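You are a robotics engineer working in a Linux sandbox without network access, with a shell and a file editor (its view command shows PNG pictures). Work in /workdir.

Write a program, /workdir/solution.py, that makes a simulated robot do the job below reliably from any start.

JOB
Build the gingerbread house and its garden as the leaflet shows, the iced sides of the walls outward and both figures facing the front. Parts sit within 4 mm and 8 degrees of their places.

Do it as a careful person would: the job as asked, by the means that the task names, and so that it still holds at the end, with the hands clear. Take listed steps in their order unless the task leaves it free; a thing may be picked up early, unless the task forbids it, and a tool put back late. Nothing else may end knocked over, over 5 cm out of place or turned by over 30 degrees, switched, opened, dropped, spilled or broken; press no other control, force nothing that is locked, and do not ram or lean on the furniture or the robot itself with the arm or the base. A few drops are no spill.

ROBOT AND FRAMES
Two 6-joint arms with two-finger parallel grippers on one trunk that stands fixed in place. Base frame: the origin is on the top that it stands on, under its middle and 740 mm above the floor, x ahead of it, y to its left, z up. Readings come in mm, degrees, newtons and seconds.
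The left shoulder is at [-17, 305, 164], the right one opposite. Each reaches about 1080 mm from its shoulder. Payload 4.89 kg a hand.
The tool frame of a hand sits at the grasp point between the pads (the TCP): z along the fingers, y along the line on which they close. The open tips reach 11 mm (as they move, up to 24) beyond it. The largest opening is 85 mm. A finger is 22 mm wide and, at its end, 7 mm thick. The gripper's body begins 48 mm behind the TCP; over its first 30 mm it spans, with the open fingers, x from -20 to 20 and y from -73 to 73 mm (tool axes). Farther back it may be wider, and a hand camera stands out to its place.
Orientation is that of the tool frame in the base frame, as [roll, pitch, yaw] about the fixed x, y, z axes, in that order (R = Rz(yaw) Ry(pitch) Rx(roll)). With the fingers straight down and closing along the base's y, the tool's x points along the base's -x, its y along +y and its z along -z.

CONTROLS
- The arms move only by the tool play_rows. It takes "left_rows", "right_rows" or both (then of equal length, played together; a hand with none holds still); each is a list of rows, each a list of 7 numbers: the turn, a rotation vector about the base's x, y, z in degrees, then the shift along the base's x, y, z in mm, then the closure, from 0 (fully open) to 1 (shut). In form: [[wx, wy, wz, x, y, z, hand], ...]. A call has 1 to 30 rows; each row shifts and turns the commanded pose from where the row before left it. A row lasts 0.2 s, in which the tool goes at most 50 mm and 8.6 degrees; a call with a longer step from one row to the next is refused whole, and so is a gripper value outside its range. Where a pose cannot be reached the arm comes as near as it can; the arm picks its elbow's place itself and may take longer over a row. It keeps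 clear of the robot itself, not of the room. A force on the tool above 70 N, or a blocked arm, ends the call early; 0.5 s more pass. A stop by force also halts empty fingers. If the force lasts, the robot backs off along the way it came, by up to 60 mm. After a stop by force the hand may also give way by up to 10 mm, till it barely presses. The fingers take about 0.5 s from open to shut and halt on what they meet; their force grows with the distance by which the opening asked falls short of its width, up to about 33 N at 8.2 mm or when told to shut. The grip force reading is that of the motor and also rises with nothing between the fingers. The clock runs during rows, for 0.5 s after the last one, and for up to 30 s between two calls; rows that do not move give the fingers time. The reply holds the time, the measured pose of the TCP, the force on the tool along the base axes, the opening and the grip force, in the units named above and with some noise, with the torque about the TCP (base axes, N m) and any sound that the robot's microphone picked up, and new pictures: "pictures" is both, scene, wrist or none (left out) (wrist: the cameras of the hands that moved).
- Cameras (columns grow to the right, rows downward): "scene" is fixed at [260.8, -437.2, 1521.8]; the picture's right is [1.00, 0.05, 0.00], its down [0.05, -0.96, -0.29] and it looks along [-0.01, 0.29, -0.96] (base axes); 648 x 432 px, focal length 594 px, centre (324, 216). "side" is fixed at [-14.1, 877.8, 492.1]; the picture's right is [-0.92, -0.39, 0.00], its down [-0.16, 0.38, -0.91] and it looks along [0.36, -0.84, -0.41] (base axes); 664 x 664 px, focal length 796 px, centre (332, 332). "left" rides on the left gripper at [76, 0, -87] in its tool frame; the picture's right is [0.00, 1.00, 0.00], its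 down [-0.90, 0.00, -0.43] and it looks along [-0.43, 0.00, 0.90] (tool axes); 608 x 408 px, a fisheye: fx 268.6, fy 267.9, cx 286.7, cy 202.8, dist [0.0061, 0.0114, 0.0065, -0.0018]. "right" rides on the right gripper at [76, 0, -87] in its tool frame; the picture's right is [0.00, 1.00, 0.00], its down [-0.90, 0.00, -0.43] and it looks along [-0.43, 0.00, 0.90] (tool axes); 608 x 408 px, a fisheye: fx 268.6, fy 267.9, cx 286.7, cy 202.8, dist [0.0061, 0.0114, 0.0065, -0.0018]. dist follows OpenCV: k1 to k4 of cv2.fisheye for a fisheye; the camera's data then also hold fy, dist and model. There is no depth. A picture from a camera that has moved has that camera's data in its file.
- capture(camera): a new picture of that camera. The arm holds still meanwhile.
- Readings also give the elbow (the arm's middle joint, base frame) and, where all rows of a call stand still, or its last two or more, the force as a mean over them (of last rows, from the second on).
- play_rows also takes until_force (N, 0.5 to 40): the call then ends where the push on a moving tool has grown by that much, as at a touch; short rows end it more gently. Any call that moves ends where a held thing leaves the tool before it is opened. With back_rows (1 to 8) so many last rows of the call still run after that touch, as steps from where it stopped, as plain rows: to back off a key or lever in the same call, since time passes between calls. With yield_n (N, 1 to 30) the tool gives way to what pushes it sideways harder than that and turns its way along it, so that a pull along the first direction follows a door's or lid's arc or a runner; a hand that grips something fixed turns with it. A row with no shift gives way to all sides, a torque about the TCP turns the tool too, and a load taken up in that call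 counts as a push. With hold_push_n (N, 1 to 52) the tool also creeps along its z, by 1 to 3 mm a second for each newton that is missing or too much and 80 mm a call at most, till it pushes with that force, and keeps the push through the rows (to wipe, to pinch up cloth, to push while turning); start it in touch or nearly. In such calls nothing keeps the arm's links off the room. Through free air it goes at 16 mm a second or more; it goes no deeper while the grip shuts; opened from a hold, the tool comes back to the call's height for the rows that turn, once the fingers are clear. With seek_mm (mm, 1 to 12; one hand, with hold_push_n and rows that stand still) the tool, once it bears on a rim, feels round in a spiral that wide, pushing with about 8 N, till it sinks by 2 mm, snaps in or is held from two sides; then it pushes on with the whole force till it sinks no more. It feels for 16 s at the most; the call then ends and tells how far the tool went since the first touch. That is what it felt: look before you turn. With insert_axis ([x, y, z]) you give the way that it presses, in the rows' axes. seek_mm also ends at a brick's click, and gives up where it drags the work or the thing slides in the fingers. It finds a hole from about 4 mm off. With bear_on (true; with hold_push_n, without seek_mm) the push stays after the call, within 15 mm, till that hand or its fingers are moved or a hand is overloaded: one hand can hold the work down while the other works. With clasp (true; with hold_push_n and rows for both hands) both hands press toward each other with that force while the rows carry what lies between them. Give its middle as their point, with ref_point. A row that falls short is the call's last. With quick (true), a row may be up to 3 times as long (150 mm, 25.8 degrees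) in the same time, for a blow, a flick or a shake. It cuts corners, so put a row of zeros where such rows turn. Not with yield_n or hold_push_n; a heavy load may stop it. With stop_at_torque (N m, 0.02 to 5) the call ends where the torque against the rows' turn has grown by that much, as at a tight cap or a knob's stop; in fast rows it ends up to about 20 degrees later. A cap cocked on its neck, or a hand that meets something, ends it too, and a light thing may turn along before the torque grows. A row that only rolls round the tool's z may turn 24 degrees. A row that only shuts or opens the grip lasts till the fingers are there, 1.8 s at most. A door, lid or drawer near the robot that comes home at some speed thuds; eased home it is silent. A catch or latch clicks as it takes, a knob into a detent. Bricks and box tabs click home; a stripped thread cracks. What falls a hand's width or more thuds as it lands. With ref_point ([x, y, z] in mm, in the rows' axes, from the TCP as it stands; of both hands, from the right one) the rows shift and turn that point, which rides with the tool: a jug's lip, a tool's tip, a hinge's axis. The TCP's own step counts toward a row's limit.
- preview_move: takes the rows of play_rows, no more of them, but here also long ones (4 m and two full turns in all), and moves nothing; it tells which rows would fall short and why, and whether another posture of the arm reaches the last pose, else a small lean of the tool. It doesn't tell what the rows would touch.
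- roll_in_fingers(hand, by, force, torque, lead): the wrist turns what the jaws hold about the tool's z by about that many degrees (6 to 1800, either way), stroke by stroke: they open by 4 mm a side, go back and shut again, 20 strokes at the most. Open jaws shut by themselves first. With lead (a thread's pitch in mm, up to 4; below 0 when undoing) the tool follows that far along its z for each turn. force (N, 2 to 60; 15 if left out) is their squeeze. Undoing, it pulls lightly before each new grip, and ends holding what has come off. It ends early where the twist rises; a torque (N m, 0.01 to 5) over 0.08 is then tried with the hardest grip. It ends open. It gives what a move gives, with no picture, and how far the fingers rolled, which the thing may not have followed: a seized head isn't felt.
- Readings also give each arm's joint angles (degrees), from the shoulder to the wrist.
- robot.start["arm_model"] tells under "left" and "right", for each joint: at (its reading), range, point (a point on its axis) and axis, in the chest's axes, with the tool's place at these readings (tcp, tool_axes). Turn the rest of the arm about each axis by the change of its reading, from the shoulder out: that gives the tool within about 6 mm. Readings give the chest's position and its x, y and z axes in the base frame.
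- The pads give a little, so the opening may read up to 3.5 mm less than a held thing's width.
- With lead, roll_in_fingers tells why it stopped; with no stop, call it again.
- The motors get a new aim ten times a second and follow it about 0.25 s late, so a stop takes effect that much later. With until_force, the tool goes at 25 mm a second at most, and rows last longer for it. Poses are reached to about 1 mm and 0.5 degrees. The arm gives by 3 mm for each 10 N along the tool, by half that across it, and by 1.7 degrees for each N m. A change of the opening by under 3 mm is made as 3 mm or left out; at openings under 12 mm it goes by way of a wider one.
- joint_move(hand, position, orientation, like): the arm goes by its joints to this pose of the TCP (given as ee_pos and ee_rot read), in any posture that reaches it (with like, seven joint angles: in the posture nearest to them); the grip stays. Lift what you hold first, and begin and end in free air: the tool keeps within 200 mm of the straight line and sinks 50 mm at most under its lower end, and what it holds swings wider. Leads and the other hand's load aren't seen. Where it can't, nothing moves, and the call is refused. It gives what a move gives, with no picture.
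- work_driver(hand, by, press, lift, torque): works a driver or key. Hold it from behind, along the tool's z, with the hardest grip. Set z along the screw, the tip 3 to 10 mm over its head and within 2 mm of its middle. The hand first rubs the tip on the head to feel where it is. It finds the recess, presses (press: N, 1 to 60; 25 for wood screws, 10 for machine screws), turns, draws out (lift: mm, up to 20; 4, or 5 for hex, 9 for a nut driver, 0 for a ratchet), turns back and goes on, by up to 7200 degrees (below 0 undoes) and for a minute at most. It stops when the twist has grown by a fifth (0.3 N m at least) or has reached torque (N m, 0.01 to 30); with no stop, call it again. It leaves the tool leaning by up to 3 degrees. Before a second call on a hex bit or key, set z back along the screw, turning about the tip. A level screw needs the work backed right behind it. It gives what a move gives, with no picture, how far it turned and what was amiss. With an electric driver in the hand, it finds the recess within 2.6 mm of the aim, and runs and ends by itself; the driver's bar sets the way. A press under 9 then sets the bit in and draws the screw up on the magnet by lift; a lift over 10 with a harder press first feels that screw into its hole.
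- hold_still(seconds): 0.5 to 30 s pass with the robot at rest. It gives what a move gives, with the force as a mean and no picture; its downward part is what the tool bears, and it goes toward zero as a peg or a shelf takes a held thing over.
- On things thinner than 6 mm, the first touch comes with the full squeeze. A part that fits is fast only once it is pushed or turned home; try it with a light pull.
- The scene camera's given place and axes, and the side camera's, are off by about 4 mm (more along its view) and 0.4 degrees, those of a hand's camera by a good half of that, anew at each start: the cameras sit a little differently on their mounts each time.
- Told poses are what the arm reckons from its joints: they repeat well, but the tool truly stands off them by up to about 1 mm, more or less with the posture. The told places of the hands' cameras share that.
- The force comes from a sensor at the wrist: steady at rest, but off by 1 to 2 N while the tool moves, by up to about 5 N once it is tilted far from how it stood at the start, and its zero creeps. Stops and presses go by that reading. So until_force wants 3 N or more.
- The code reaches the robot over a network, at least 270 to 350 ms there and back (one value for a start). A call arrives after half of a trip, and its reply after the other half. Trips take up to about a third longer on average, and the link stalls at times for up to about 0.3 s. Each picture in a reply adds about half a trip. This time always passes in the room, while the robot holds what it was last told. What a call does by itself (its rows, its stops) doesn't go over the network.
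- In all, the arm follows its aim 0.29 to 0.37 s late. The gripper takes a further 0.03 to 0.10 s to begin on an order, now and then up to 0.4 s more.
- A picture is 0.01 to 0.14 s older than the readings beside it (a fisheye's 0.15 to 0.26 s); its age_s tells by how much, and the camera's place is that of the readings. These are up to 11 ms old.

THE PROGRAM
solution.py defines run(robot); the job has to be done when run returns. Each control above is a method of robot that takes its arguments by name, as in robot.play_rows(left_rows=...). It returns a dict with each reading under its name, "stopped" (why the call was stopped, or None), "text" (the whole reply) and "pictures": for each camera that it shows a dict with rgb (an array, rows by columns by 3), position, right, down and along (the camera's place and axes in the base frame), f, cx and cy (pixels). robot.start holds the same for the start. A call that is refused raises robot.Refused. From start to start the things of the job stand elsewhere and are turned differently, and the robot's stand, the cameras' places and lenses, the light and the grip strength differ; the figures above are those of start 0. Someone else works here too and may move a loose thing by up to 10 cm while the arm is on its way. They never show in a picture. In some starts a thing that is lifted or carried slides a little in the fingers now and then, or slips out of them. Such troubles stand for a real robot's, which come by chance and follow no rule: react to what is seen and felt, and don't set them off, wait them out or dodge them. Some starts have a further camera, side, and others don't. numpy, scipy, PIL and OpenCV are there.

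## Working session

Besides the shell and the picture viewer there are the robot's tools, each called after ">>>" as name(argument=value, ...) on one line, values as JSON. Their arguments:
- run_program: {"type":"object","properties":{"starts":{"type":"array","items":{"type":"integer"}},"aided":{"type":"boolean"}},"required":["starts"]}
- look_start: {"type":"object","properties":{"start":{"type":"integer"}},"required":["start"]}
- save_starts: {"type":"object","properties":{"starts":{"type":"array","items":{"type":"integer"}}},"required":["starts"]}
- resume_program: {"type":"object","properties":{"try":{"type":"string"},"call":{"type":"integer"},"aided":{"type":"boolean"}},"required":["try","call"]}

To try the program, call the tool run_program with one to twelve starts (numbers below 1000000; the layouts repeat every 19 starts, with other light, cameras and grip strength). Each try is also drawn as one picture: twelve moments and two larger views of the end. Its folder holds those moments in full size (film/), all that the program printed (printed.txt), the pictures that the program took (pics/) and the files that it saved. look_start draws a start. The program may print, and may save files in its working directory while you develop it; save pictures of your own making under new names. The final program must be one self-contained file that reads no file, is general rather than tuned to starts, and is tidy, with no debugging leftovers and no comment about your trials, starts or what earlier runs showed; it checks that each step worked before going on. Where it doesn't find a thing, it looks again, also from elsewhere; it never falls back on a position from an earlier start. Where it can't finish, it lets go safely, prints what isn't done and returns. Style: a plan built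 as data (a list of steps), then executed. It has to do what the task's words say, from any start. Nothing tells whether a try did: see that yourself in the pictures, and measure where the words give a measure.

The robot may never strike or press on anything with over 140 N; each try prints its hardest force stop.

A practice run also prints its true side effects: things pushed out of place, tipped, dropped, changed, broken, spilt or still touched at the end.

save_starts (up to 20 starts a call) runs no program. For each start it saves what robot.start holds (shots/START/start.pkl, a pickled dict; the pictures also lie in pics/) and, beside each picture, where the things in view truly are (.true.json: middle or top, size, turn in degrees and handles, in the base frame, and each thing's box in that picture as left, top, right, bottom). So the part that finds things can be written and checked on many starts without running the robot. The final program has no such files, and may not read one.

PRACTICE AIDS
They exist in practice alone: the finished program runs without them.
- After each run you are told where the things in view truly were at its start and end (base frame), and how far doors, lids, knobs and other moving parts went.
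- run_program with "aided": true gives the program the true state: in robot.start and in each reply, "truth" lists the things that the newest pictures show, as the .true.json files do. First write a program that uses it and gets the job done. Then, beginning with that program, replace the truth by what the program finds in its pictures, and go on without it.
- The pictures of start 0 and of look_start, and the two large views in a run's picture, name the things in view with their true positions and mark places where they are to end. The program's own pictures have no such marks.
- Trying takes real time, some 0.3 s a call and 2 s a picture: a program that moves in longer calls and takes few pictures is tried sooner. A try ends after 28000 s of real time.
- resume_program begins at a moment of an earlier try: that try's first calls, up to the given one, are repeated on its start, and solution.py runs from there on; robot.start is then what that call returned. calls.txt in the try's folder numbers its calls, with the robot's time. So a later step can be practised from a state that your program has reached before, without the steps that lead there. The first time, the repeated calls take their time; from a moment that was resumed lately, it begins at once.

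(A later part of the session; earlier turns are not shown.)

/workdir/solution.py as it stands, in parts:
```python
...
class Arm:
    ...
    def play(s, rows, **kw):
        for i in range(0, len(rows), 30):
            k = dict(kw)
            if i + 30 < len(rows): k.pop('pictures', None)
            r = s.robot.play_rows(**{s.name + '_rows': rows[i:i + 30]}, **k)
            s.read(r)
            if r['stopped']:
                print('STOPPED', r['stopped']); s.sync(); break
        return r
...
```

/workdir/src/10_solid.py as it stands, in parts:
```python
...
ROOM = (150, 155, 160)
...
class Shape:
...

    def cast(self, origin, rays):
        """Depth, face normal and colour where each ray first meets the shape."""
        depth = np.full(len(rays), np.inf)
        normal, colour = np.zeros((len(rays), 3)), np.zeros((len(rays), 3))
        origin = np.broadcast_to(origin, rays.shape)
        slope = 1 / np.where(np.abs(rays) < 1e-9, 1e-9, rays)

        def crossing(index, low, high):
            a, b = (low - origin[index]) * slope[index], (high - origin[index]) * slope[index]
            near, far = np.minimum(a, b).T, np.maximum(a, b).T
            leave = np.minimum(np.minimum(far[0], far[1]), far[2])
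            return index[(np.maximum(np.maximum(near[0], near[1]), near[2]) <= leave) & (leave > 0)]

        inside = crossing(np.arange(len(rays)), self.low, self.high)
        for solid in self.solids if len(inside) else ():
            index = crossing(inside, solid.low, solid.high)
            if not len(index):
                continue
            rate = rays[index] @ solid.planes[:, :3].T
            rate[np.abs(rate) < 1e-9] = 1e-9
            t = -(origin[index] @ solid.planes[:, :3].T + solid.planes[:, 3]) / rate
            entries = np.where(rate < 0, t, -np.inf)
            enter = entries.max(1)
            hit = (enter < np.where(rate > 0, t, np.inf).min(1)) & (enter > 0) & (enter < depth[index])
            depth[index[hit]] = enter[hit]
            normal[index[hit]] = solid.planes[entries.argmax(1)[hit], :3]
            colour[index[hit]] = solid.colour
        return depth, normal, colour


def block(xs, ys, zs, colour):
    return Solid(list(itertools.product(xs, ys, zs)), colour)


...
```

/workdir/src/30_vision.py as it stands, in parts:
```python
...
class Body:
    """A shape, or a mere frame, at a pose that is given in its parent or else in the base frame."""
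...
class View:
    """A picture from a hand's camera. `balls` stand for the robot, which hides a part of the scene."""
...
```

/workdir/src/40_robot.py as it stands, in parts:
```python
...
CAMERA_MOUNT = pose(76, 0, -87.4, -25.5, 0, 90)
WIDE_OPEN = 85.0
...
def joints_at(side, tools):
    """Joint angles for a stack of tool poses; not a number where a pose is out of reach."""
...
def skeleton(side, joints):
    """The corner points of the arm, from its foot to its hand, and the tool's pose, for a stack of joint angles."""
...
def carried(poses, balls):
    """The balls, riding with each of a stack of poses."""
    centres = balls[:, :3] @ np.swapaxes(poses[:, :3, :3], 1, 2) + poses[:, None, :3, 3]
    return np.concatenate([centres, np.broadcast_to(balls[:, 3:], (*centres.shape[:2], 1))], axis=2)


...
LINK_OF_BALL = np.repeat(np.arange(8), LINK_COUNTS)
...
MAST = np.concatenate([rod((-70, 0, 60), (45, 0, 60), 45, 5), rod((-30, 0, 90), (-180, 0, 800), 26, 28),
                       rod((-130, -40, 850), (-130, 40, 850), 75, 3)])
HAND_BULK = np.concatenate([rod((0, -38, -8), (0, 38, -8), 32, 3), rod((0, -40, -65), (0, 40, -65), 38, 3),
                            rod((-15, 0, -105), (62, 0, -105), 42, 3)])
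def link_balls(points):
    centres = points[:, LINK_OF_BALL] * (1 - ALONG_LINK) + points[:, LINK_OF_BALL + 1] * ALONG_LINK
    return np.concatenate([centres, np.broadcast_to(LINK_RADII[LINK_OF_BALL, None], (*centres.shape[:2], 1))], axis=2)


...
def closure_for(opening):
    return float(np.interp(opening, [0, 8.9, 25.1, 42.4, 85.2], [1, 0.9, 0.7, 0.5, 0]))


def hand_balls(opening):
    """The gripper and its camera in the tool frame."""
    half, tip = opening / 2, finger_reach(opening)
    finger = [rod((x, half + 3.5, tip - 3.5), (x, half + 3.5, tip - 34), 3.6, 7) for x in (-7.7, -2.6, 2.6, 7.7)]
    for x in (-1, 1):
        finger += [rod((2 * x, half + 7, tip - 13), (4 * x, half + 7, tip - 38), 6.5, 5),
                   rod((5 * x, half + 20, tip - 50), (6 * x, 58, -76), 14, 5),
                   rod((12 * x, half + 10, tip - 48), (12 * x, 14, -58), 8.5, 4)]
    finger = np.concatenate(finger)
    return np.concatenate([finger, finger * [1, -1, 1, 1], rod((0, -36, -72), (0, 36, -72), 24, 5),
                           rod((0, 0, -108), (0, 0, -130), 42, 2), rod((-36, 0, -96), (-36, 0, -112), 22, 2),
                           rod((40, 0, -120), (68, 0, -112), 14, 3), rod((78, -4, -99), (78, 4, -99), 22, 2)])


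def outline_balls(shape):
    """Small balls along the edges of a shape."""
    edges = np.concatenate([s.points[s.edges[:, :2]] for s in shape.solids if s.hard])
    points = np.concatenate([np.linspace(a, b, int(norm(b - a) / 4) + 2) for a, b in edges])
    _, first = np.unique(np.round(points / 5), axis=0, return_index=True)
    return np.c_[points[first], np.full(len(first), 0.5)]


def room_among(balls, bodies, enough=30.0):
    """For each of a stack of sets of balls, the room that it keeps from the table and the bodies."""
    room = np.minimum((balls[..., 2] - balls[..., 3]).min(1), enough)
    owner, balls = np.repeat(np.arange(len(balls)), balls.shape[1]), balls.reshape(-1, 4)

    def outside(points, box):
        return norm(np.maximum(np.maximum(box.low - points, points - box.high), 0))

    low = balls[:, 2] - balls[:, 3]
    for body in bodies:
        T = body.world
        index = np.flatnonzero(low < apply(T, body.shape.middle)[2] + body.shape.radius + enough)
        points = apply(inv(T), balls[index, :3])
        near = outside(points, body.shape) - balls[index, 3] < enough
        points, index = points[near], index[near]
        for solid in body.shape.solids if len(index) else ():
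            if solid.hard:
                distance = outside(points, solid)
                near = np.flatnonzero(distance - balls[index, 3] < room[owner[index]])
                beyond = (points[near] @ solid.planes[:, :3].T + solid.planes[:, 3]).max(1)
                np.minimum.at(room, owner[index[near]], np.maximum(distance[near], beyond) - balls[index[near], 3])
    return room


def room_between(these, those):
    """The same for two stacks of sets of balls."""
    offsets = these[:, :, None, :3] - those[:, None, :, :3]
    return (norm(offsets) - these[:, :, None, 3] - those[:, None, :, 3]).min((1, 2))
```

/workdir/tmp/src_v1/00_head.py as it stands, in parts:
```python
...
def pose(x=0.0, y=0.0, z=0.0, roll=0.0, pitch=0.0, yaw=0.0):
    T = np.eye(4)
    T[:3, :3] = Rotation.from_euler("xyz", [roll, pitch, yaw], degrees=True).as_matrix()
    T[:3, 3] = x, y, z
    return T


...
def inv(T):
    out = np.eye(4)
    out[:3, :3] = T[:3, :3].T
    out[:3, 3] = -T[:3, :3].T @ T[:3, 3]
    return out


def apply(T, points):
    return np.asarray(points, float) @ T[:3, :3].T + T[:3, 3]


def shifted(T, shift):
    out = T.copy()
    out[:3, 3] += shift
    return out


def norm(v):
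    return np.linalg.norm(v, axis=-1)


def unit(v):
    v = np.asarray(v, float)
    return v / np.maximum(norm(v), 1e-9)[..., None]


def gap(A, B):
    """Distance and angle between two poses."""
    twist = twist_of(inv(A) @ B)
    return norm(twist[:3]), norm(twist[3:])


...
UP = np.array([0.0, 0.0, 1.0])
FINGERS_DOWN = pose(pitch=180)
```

View /workdir/tmp/a.png

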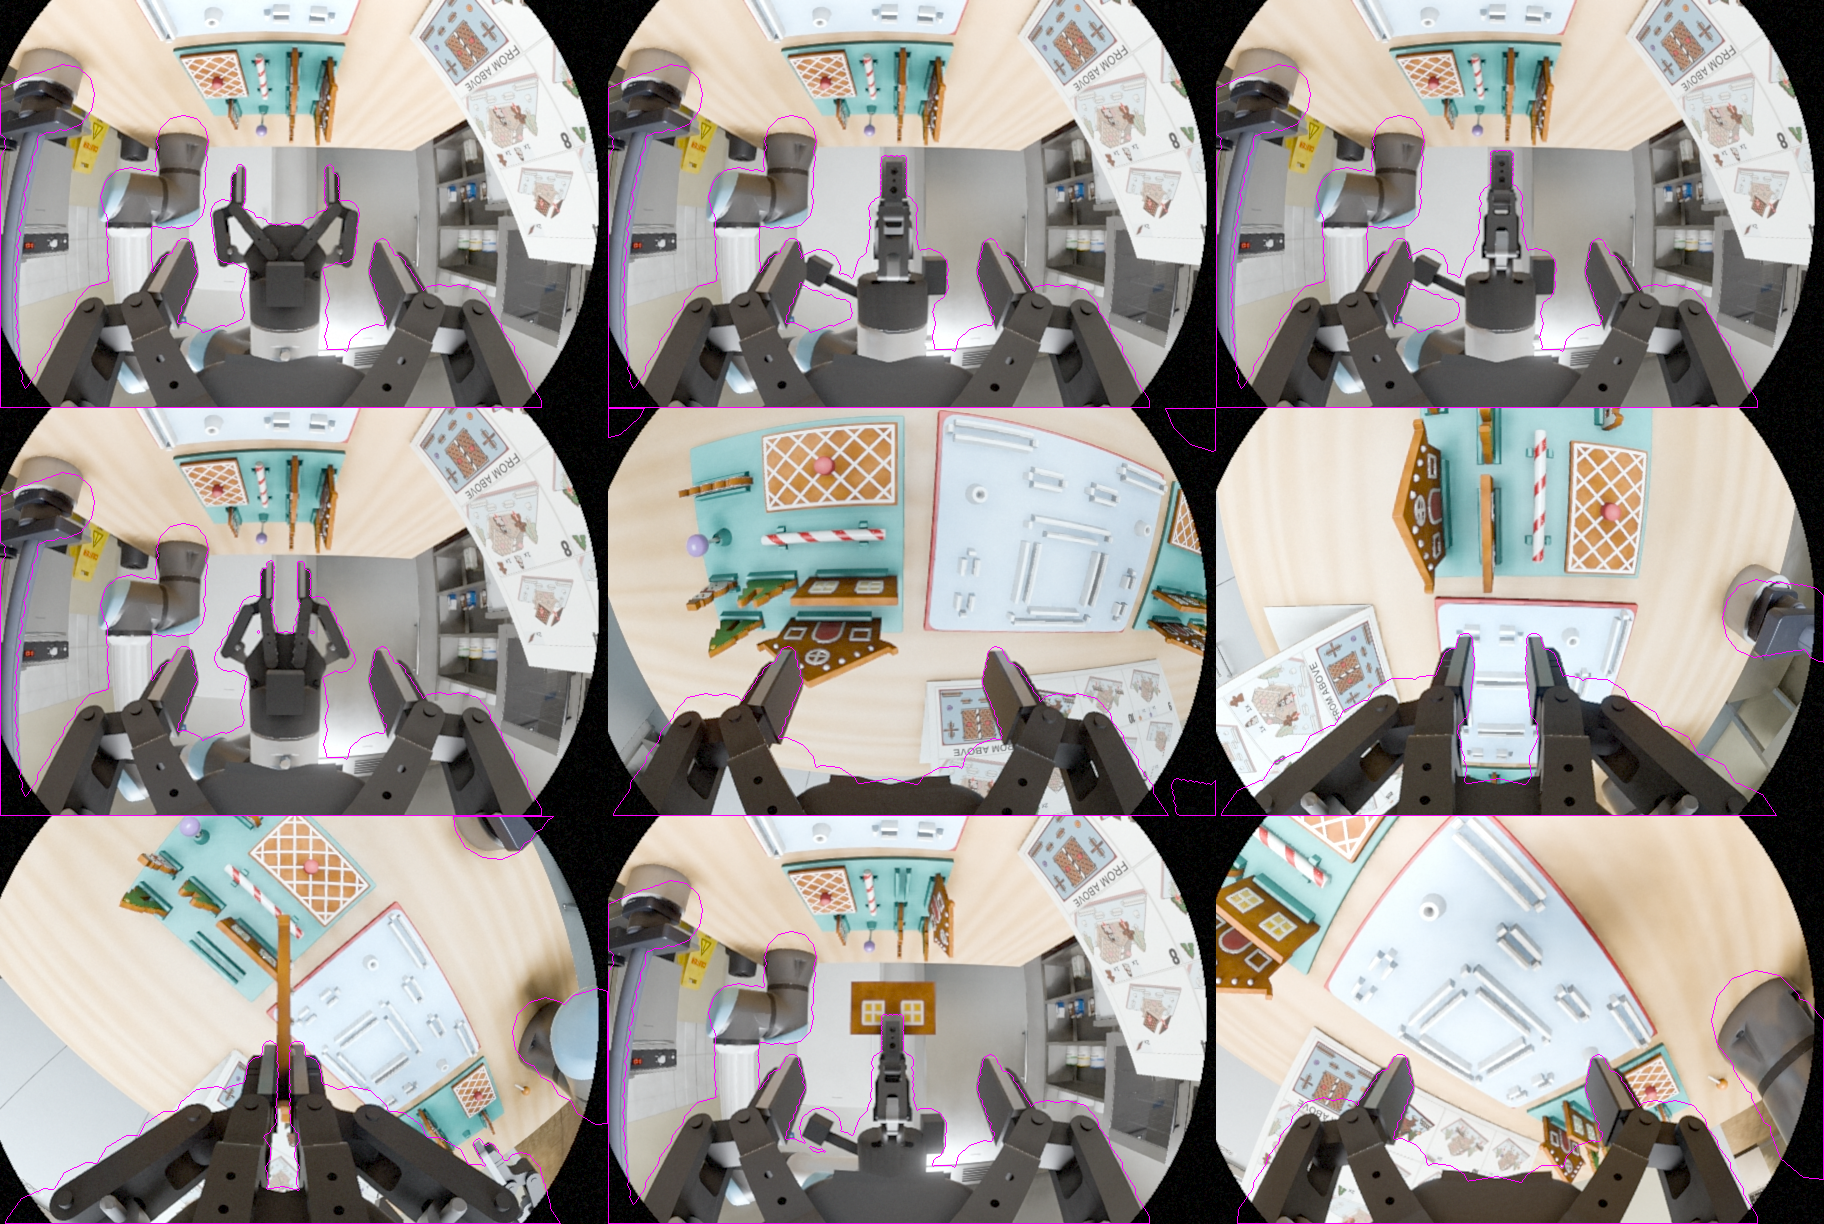

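```bash
cd /workdir; sed -i 's/rod((2 \* x, half + 7, tip - 13), (4 \* x, half + 7, tip - 38), 6.5, 5)/rod((3.5 * x, half + 7, tip - 12), (5 * x, half + 7.5, tip - 38), 6.5, 6)/' src/40_robot.py
cat > src/50_arm.py <<'EOF'
# ----------------------------------------------------------------------------
# An arm: its readings, its moves and its camera
# ----------------------------------------------------------------------------

TRAVEL_ROOM = 10.0
ARM_ROOM = 25.0


class Setback(Exception):
    """Something did not go as planned, so that the step has to be begun anew."""


def efforts(tools, step, turn):
    """How many rows each stretch between successive poses needs."""
    turns = Rotation.from_matrix(tools[1:, :3, :3] @ np.swapaxes(tools[:-1, :3, :3], 1, 2)).magnitude()
    return np.maximum(norm(np.diff(tools[:, :3, 3], axis=0)) / step, np.degrees(turns) / turn)


def straight(start, end, fractions):
    turn = Rotation.from_matrix(end[:3, :3] @ start[:3, :3].T).as_rotvec()
    tools = np.tile(start, (len(fractions), 1, 1))
    tools[:, :3, :3] = Rotation.from_rotvec(np.outer(fractions, turn)).as_matrix() @ start[:3, :3]
    tools[:, :3, 3] += np.outer(fractions, end[:3, 3] - start[:3, 3])
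    return tools


def eased(effort):
    """The fractions of a move after each row, with a soft start and a soft end."""
    speeds = np.r_[0.25, 0.6, np.ones(max(math.ceil(effort - 1.8), 0)), 0.6, 0.25, 0.1]
    return np.cumsum(speeds) / speeds.sum()


def facing(target, ray, distance, roll):
    """The tool pose whose camera sees the target along this ray, a little above its fingers."""
    level = unit(np.cross(ray, [-0.01, 0.0, 1.0]))
    T = np.eye(4)
    T[:3] = np.c_[level, np.cross(ray, level), ray, target - distance * ray]
    return T @ pose(yaw=roll) @ pose(roll=-12) @ inv(CAMERA_MOUNT)


class Arm:
    def __init__(self, robot, name, obstacles):
        self.robot, self.name, self.obstacles = robot, name, obstacles
        self.side = 1 if name == "left" else -1
        self.rest = pose(330, 600 * self.side, 400) @ FINGERS_DOWN
        self.mount = Body("mount", local=CAMERA_MOUNT)
        self.random = np.random.default_rng(0)
        self.other = self.load = None
        self.told, self.hand = np.eye(4), Body("hand", local=np.eye(4))
        self.read(robot.start)
        self.closure = closure_for(self.opening)

    @property
    def tool(self):
        """The tool's pose: the one that is told, with what the last pictures corrected."""
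        return self.hand.local

    def read(self, reply):
        told = pose(*reply[f"{self.name}_ee_pos"], *reply[f"{self.name}_ee_rot"])
        self.told, self.hand = told, Body("hand", local=self.tool @ inv(self.told) @ told)
        self.joints = np.delete(reply[f"{self.name}_joint angles"], 2)
        self.opening = reply[f"{self.name}_grip_width"]
        self.force = np.array(reply[f"{self.name}_ft_force"])
        if self.load:
            self.load.parent = self.hand

    def balls(self):
        links = link_balls(skeleton(self.side, self.joints)[0])
        return np.concatenate([links[0], carried(self.tool[None], hand_balls(self.opening))[0]])

    def bulk(self, joints):
        points, tools = skeleton(self.side, joints)
        hand = HAND_BULK
        if self.load:
            hand = np.vstack([hand, [*apply(self.load.local, self.load.shape.middle), self.load.shape.radius]])
        return np.concatenate([link_balls(points)[:, LINK_OF_BALL > 0], carried(tools, hand)], axis=1)

    def room(self, joints, opening, ignore=(), alone=False, with_load=True):
        """The room that the arm keeps from everything, for a stack of joint angles."""
        joints = np.reshape(joints, (-1, 6))
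        room, valid = np.full(len(joints), -np.inf), ~np.isnan(joints).any(1)
        if not valid.any():
            return room
        points, tools = skeleton(self.side, joints[valid])
        links, bulk, hand = link_balls(points), self.bulk(joints[valid]), hand_balls(opening)
        if self.load and with_load:
            hand = np.concatenate([hand, carried(self.load.local[None], self.load.shape.balls)[0]])
        balls = np.concatenate([links[:, LINK_OF_BALL > 2], carried(tools, hand)], axis=1)
        bodies = [body for body in self.obstacles if body is not self.load and body not in ignore]
        hands = bulk[:, np.count_nonzero(LINK_OF_BALL):]
        wrist = np.concatenate([links[:, LINK_OF_BALL > 6], hands], axis=1)
        others = self.other.bulk(joints_at(-self.side, self.other.rest) if alone else self.other.joints)
        room[valid] = np.min([room_among(balls, bodies), room_between(bulk, MAST[None]),
                              room_between(wrist, links[:, LINK_OF_BALL < 3]),
                              room_between(hands, links[:, LINK_OF_BALL == 4]),
                              room_between(bulk, others) - ARM_ROOM], axis=0)
        return room

    def play(self, tools, **options):
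        """Takes the tool through these poses, one a row. Returns why it was stopped, if it was."""
        tools = np.concatenate([self.tool[None], tools])
        turns = Rotation.from_matrix(tools[1:, :3, :3] @ np.swapaxes(tools[:-1, :3, :3], 1, 2)).as_rotvec(degrees=True)
        rows = np.c_[turns, np.diff(tools[:, :3, 3], axis=0), np.full(len(turns), self.closure)].tolist()
        for first in range(0, len(rows), 30):
            reply = self.robot.play_rows(**{f"{self.name}_rows": rows[first:first + 30]}, **options)
            self.read(reply)
            if reply["stopped"]:
                return reply["stopped"]
        return None

    def arrive(self, tools):
        stopped = self.play(tools)
        distance, angle = gap(self.tool, tools[-1])
        if stopped or distance > 4 or angle > 2:
            raise Setback(f"the {self.name} arm did not arrive ({stopped or 'it fell short'})")

    def move(self, goal, step=30.0):
        self.arrive(straight(self.tool, goal, eased(efforts(np.array([self.tool, goal]), step, 6.0)[0])))

    def feel(self, goal, force, step=2.0):
        """Goes straight toward the goal and stops at a touch. Returns whether there was one."""
        count = math.ceil(efforts(np.array([self.tool, goal]), step, 2.0)[0] + 1e-6)
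        return bool(self.play(straight(self.tool, goal, np.arange(1, count + 1) / count), until_force=force))

    def grip(self, opening):
        self.closure = closure_for(opening)
        self.play(np.array([self.tool] * 3))

    def route(self, goal, opening):
        """A free way to the goal as stretches of joint angles, or None."""
        end = joints_at(self.side, goal)[0]
        start_room, end_room = self.room([self.joints, end], opening)
        if end_room < 0:
            return None
        needed = min(TRAVEL_ROOM, start_room - 1, end_room - 1)
        detours = [[]] + [[shifted(self.told, up * UP), shifted(goal, down * UP)]
                          for up, down in ((60, 60), (140, 0), (0, 140), (140, 140), (260, 260))]
        for _ in range(60):
            middle = straight(self.told, goal, [0.5])[0]
            detours.append([shifted(T, self.random.normal([0, 0, 120], spread))
                            for T, spread in ((self.told, 50), (middle, 130), (goal, 50))])
        for detour in detours:
            corners = [self.joints, *(q for q in joints_at(self.side, detour) if not np.isnan(q[0])), end]
            stretches = [np.linspace(a, b, int(efforts(skeleton(self.side, np.linspace(a, b, 9))[1], 9, 3).sum()) + 2)
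                         for a, b in zip(corners, corners[1:])]
            joints = np.concatenate(stretches)
            if all(self.room(joints[first::4], opening).min() > needed for first in (0, 2, 1, 3) if first < len(joints)):
                return stretches
        return None

    def travel(self, goal, opening=None):
        """Goes to the goal through free air; the other arm makes way if it has to."""
        widest = max(opening or 0, self.opening)
        stretches = self.route(goal, widest)
        if stretches is None and gap(self.other.told, self.other.rest)[0] > 10 and goal is not self.rest:
            self.other.travel(self.other.rest)
            stretches = self.route(goal, widest)
        if stretches is None:
            raise Setback(f"there is no free way for the {self.name} arm")
        joints = np.concatenate(stretches)
        effort = np.r_[0, np.cumsum(efforts(skeleton(self.side, joints)[1], 42, 7.5) + 1e-6)]
        rows = np.stack([np.interp(eased(effort[-1]) * effort[-1], effort, q) for q in joints.T], axis=1)
        self.hand.local = self.told
        if opening is not None:
            self.closure = closure_for(opening)
        self.arrive(skeleton(self.side, rows)[1])

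    def look(self):
        picture = self.robot.capture(camera=self.name)["pictures"][self.name]
        return View(picture, self.hand, self.mount, np.concatenate([self.balls(), self.other.balls(), MAST]))


EOF
python3 - <<'EOF'
s=open('/workdir/src/10_solid.py').read()
s=s.replace('''    def cast(self, origin, rays):''','''    @functools.cached_property
    def balls(self):
        """Small balls along the edges."""
        edges = np.concatenate([s.points[s.edges[:, :2]] for s in self.solids if s.hard])
        points = np.concatenate([np.linspace(a, b, int(norm(b - a) / 4) + 2) for a, b in edges])
        _, first = np.unique(np.round(points / 6), axis=0, return_index=True)
        return np.c_[points[first], np.full(len(first), 0.5)]

    def cast(self, origin, rays):''')
open('/workdir/src/10_solid.py','w').write(s)
s=open('/workdir/src/40_robot.py').read()
a=s.index('def outline_balls'); b=s.index('def room_among')
open('/workdir/src/40_robot.py','w').write(s[:a]+s[b:])
EOF
sed -i '1i import functools' src/00_head.py
cat > dev/rec.py <<'EOF'


import pickle, time, traceback
np.set_printoptions(suppress=True, linewidth=200)
def show6(T):
    return np.r_[T[:3,3],Rotation.from_matrix(T[:3,:3]).as_euler('xyz',degrees=True)].round(1)
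class Recorder:
    def __init__(self, robot):
        self._r = robot; self.Refused = robot.Refused; self.start = robot.start; self.log = [('start', {}, self.strip(robot.start))]; self.wall = {}
    def strip(self, r):
        r = dict(r)
        if 'pictures' in r: r['pictures'] = {c: {k: v for k, v in p.items() if k != 'rgb'} for c, p in r['pictures'].items()}
        return r
    def __getattr__(self, name):
        def call(**kw):
            t = time.time(); r = getattr(self._r, name)(**kw); self.log.append((name, kw, self.strip(r)))
            w = self.wall.setdefault(name, [0, 0]); w[0] += 1; w[1] += time.time() - t
            if r.get('stopped') and 'until_force' not in kw: print('   [call', len(self.log) - 1, 'stopped:', r['stopped'], ']')
            return r
        return call
_run = run
def run(robot):
    global REC
    REC = Recorder(robot); t = time.time()
    try:
        _run(REC)
    except Exception:
        print(traceback.format_exc())
    finally:
        pickle.dump(REC.log, open('rec.pkl', 'wb'))
        print('wall %.0f cpu %.0f' % (time.time() - t, time.process_time()), {k: (v[0], round(v[1])) for k, v in REC.wall.items()})
EOF
cat > dev/survey0.py <<'EOF'
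def run(robot):
    obstacles = [Body('fog', Shape([block((100, 800), (-700, 700), (0, 275), ROOM)]), np.eye(4))]
    L, R = Arm(robot, 'left', obstacles), Arm(robot, 'right', obstacles)
    L.other, R.other = R, L
    for a in (L, R):
        a.move(shifted(a.tool, max(380 - a.tool[2, 3], 0) * UP))
    for a, y in ((L, 430), (R, 30), (R, -230), (L, 170)):
        a.travel(facing(np.array([280., y, 0]), -UP, 480, 0), WIDE_OPEN); a.look()
    print(show6(L.tool))
    r = robot.preview_move(left_rows=[[0, 0, 0, -150, 200, -300, 0], [0, 0, 0, -100, 0, 0, 0], [0, 0, 0, 200, 0, 0, 0], [0, 0, 0, 2000, 0, 0, 0]])
    print({k: v for k, v in r.items() if k != 'pictures'})
EOF
cat > dev/build.sh <<'EOF'
#!/bin/bash
# usage: build.sh [extra files...]   (no args: the final program)
cd /workdir; cat src/*.py "$@" > solution.py; python3 -m py_compile solution.py && wc -l solution.py
EOF
chmod +x dev/build.sh; dev/build.sh dev/survey0.py dev/rec.py
cat > dev/fake.py <<'EOF'
exec(open('/workdir/solution.py').read())
import sys
class Fake:
    class Refused(Exception): pass
    def __init__(s,n):
        s.start=pickle.load(open(f'/workdir/shots/{n}/start.pkl','rb')); s.r=dict(s.start); s.T={h:pose(*s.r[h+'_ee_pos'],*s.r[h+'_ee_rot']) for h in('left','right')}
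    def play_rows(s,**kw):
        for h,sd in (('left',1),('right',-1)):
            for row in kw.get(h+'_rows',[]):
                assert norm(row[:3])<8.6 and norm(row[3:6])<50,row
                s.T[h][:3,:3]=Rotation.from_rotvec(row[:3],degrees=True).as_matrix()@s.T[h][:3,:3]; s.T[h][:3,3]+=row[3:6]
            s.r[h+'_ee_pos']=s.T[h][:3,3].copy(); s.r[h+'_ee_rot']=Rotation.from_matrix(s.T[h][:3,:3]).as_euler('xyz',degrees=True); s.r[h+'_joint angles']=np.insert(joints_at(sd,s.T[h])[0],2,0)
        return dict(s.r)
    def capture(s,camera): return s.start
    def preview_move(s,**kw): return {}
import os; os.chdir('/tmp')
for n in range(19): run(Fake(n))
EOF
python3 dev/fake.py | tail -30
```

```text
934 solution.py
[333.5 170.  377.3 180.  -13.5 180. ]
{}
wall 0 cpu 2 {'play_rows': (6, 0), 'capture': (4, 0), 'preview_move': (1, 0)}
[333.5 170.  377.3 180.  -13.5 180. ]
{}
wall 0 cpu 2 {'play_rows': (6, 0), 'capture': (4, 0), 'preview_move': (1, 0)}
[ 333.5  170.   377.3  180.   -13.5 -180. ]
{}
wall 0 cpu 2 {'play_rows': (6, 0), 'capture': (4, 0), 'preview_move': (1, 0)}
[333.5 170.  377.3 180.  -13.5 180. ]
{}
wall 0 cpu 3 {'play_rows': (6, 0), 'capture': (4, 0), 'preview_move': (1, 0)}
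[ 333.5  170.   377.3  180.   -13.5 -180. ]
{}
wall 0 cpu 3 {'play_rows': (6, 0), 'capture': (4, 0), 'preview_move': (1, 0)}
[333.5 170.  377.3 180.  -13.5 180. ]
{}
wall 0 cpu 3 {'play_rows': (6, 0), 'capture': (4, 0), 'preview_move': (1, 0)}
[333.5 170.  377.3 180.  -13.5 180. ]
{}
wall 0 cpu 3 {'play_rows': (6, 0), 'capture': (4, 0), 'preview_move': (1, 0)}
[333.5 170.  377.3 180.  -13.5 180. ]
{}
wall 0 cpu 3 {'play_rows': (6, 0), 'capture': (4, 0), 'preview_move': (1, 0)}
[ 333.5  170.   377.3  180.   -13.5 -180. ]
{}
wall 0 cpu 3 {'play_rows': (6, 0), 'capture': (4, 0), 'preview_move': (1, 0)}
[ 333.5  170.   377.3  180.   -13.5 -180. ]
{}
wall 0 cpu 4 {'play_rows': (6, 0), 'capture': (4, 0), 'preview_move': (1, 0)}
```

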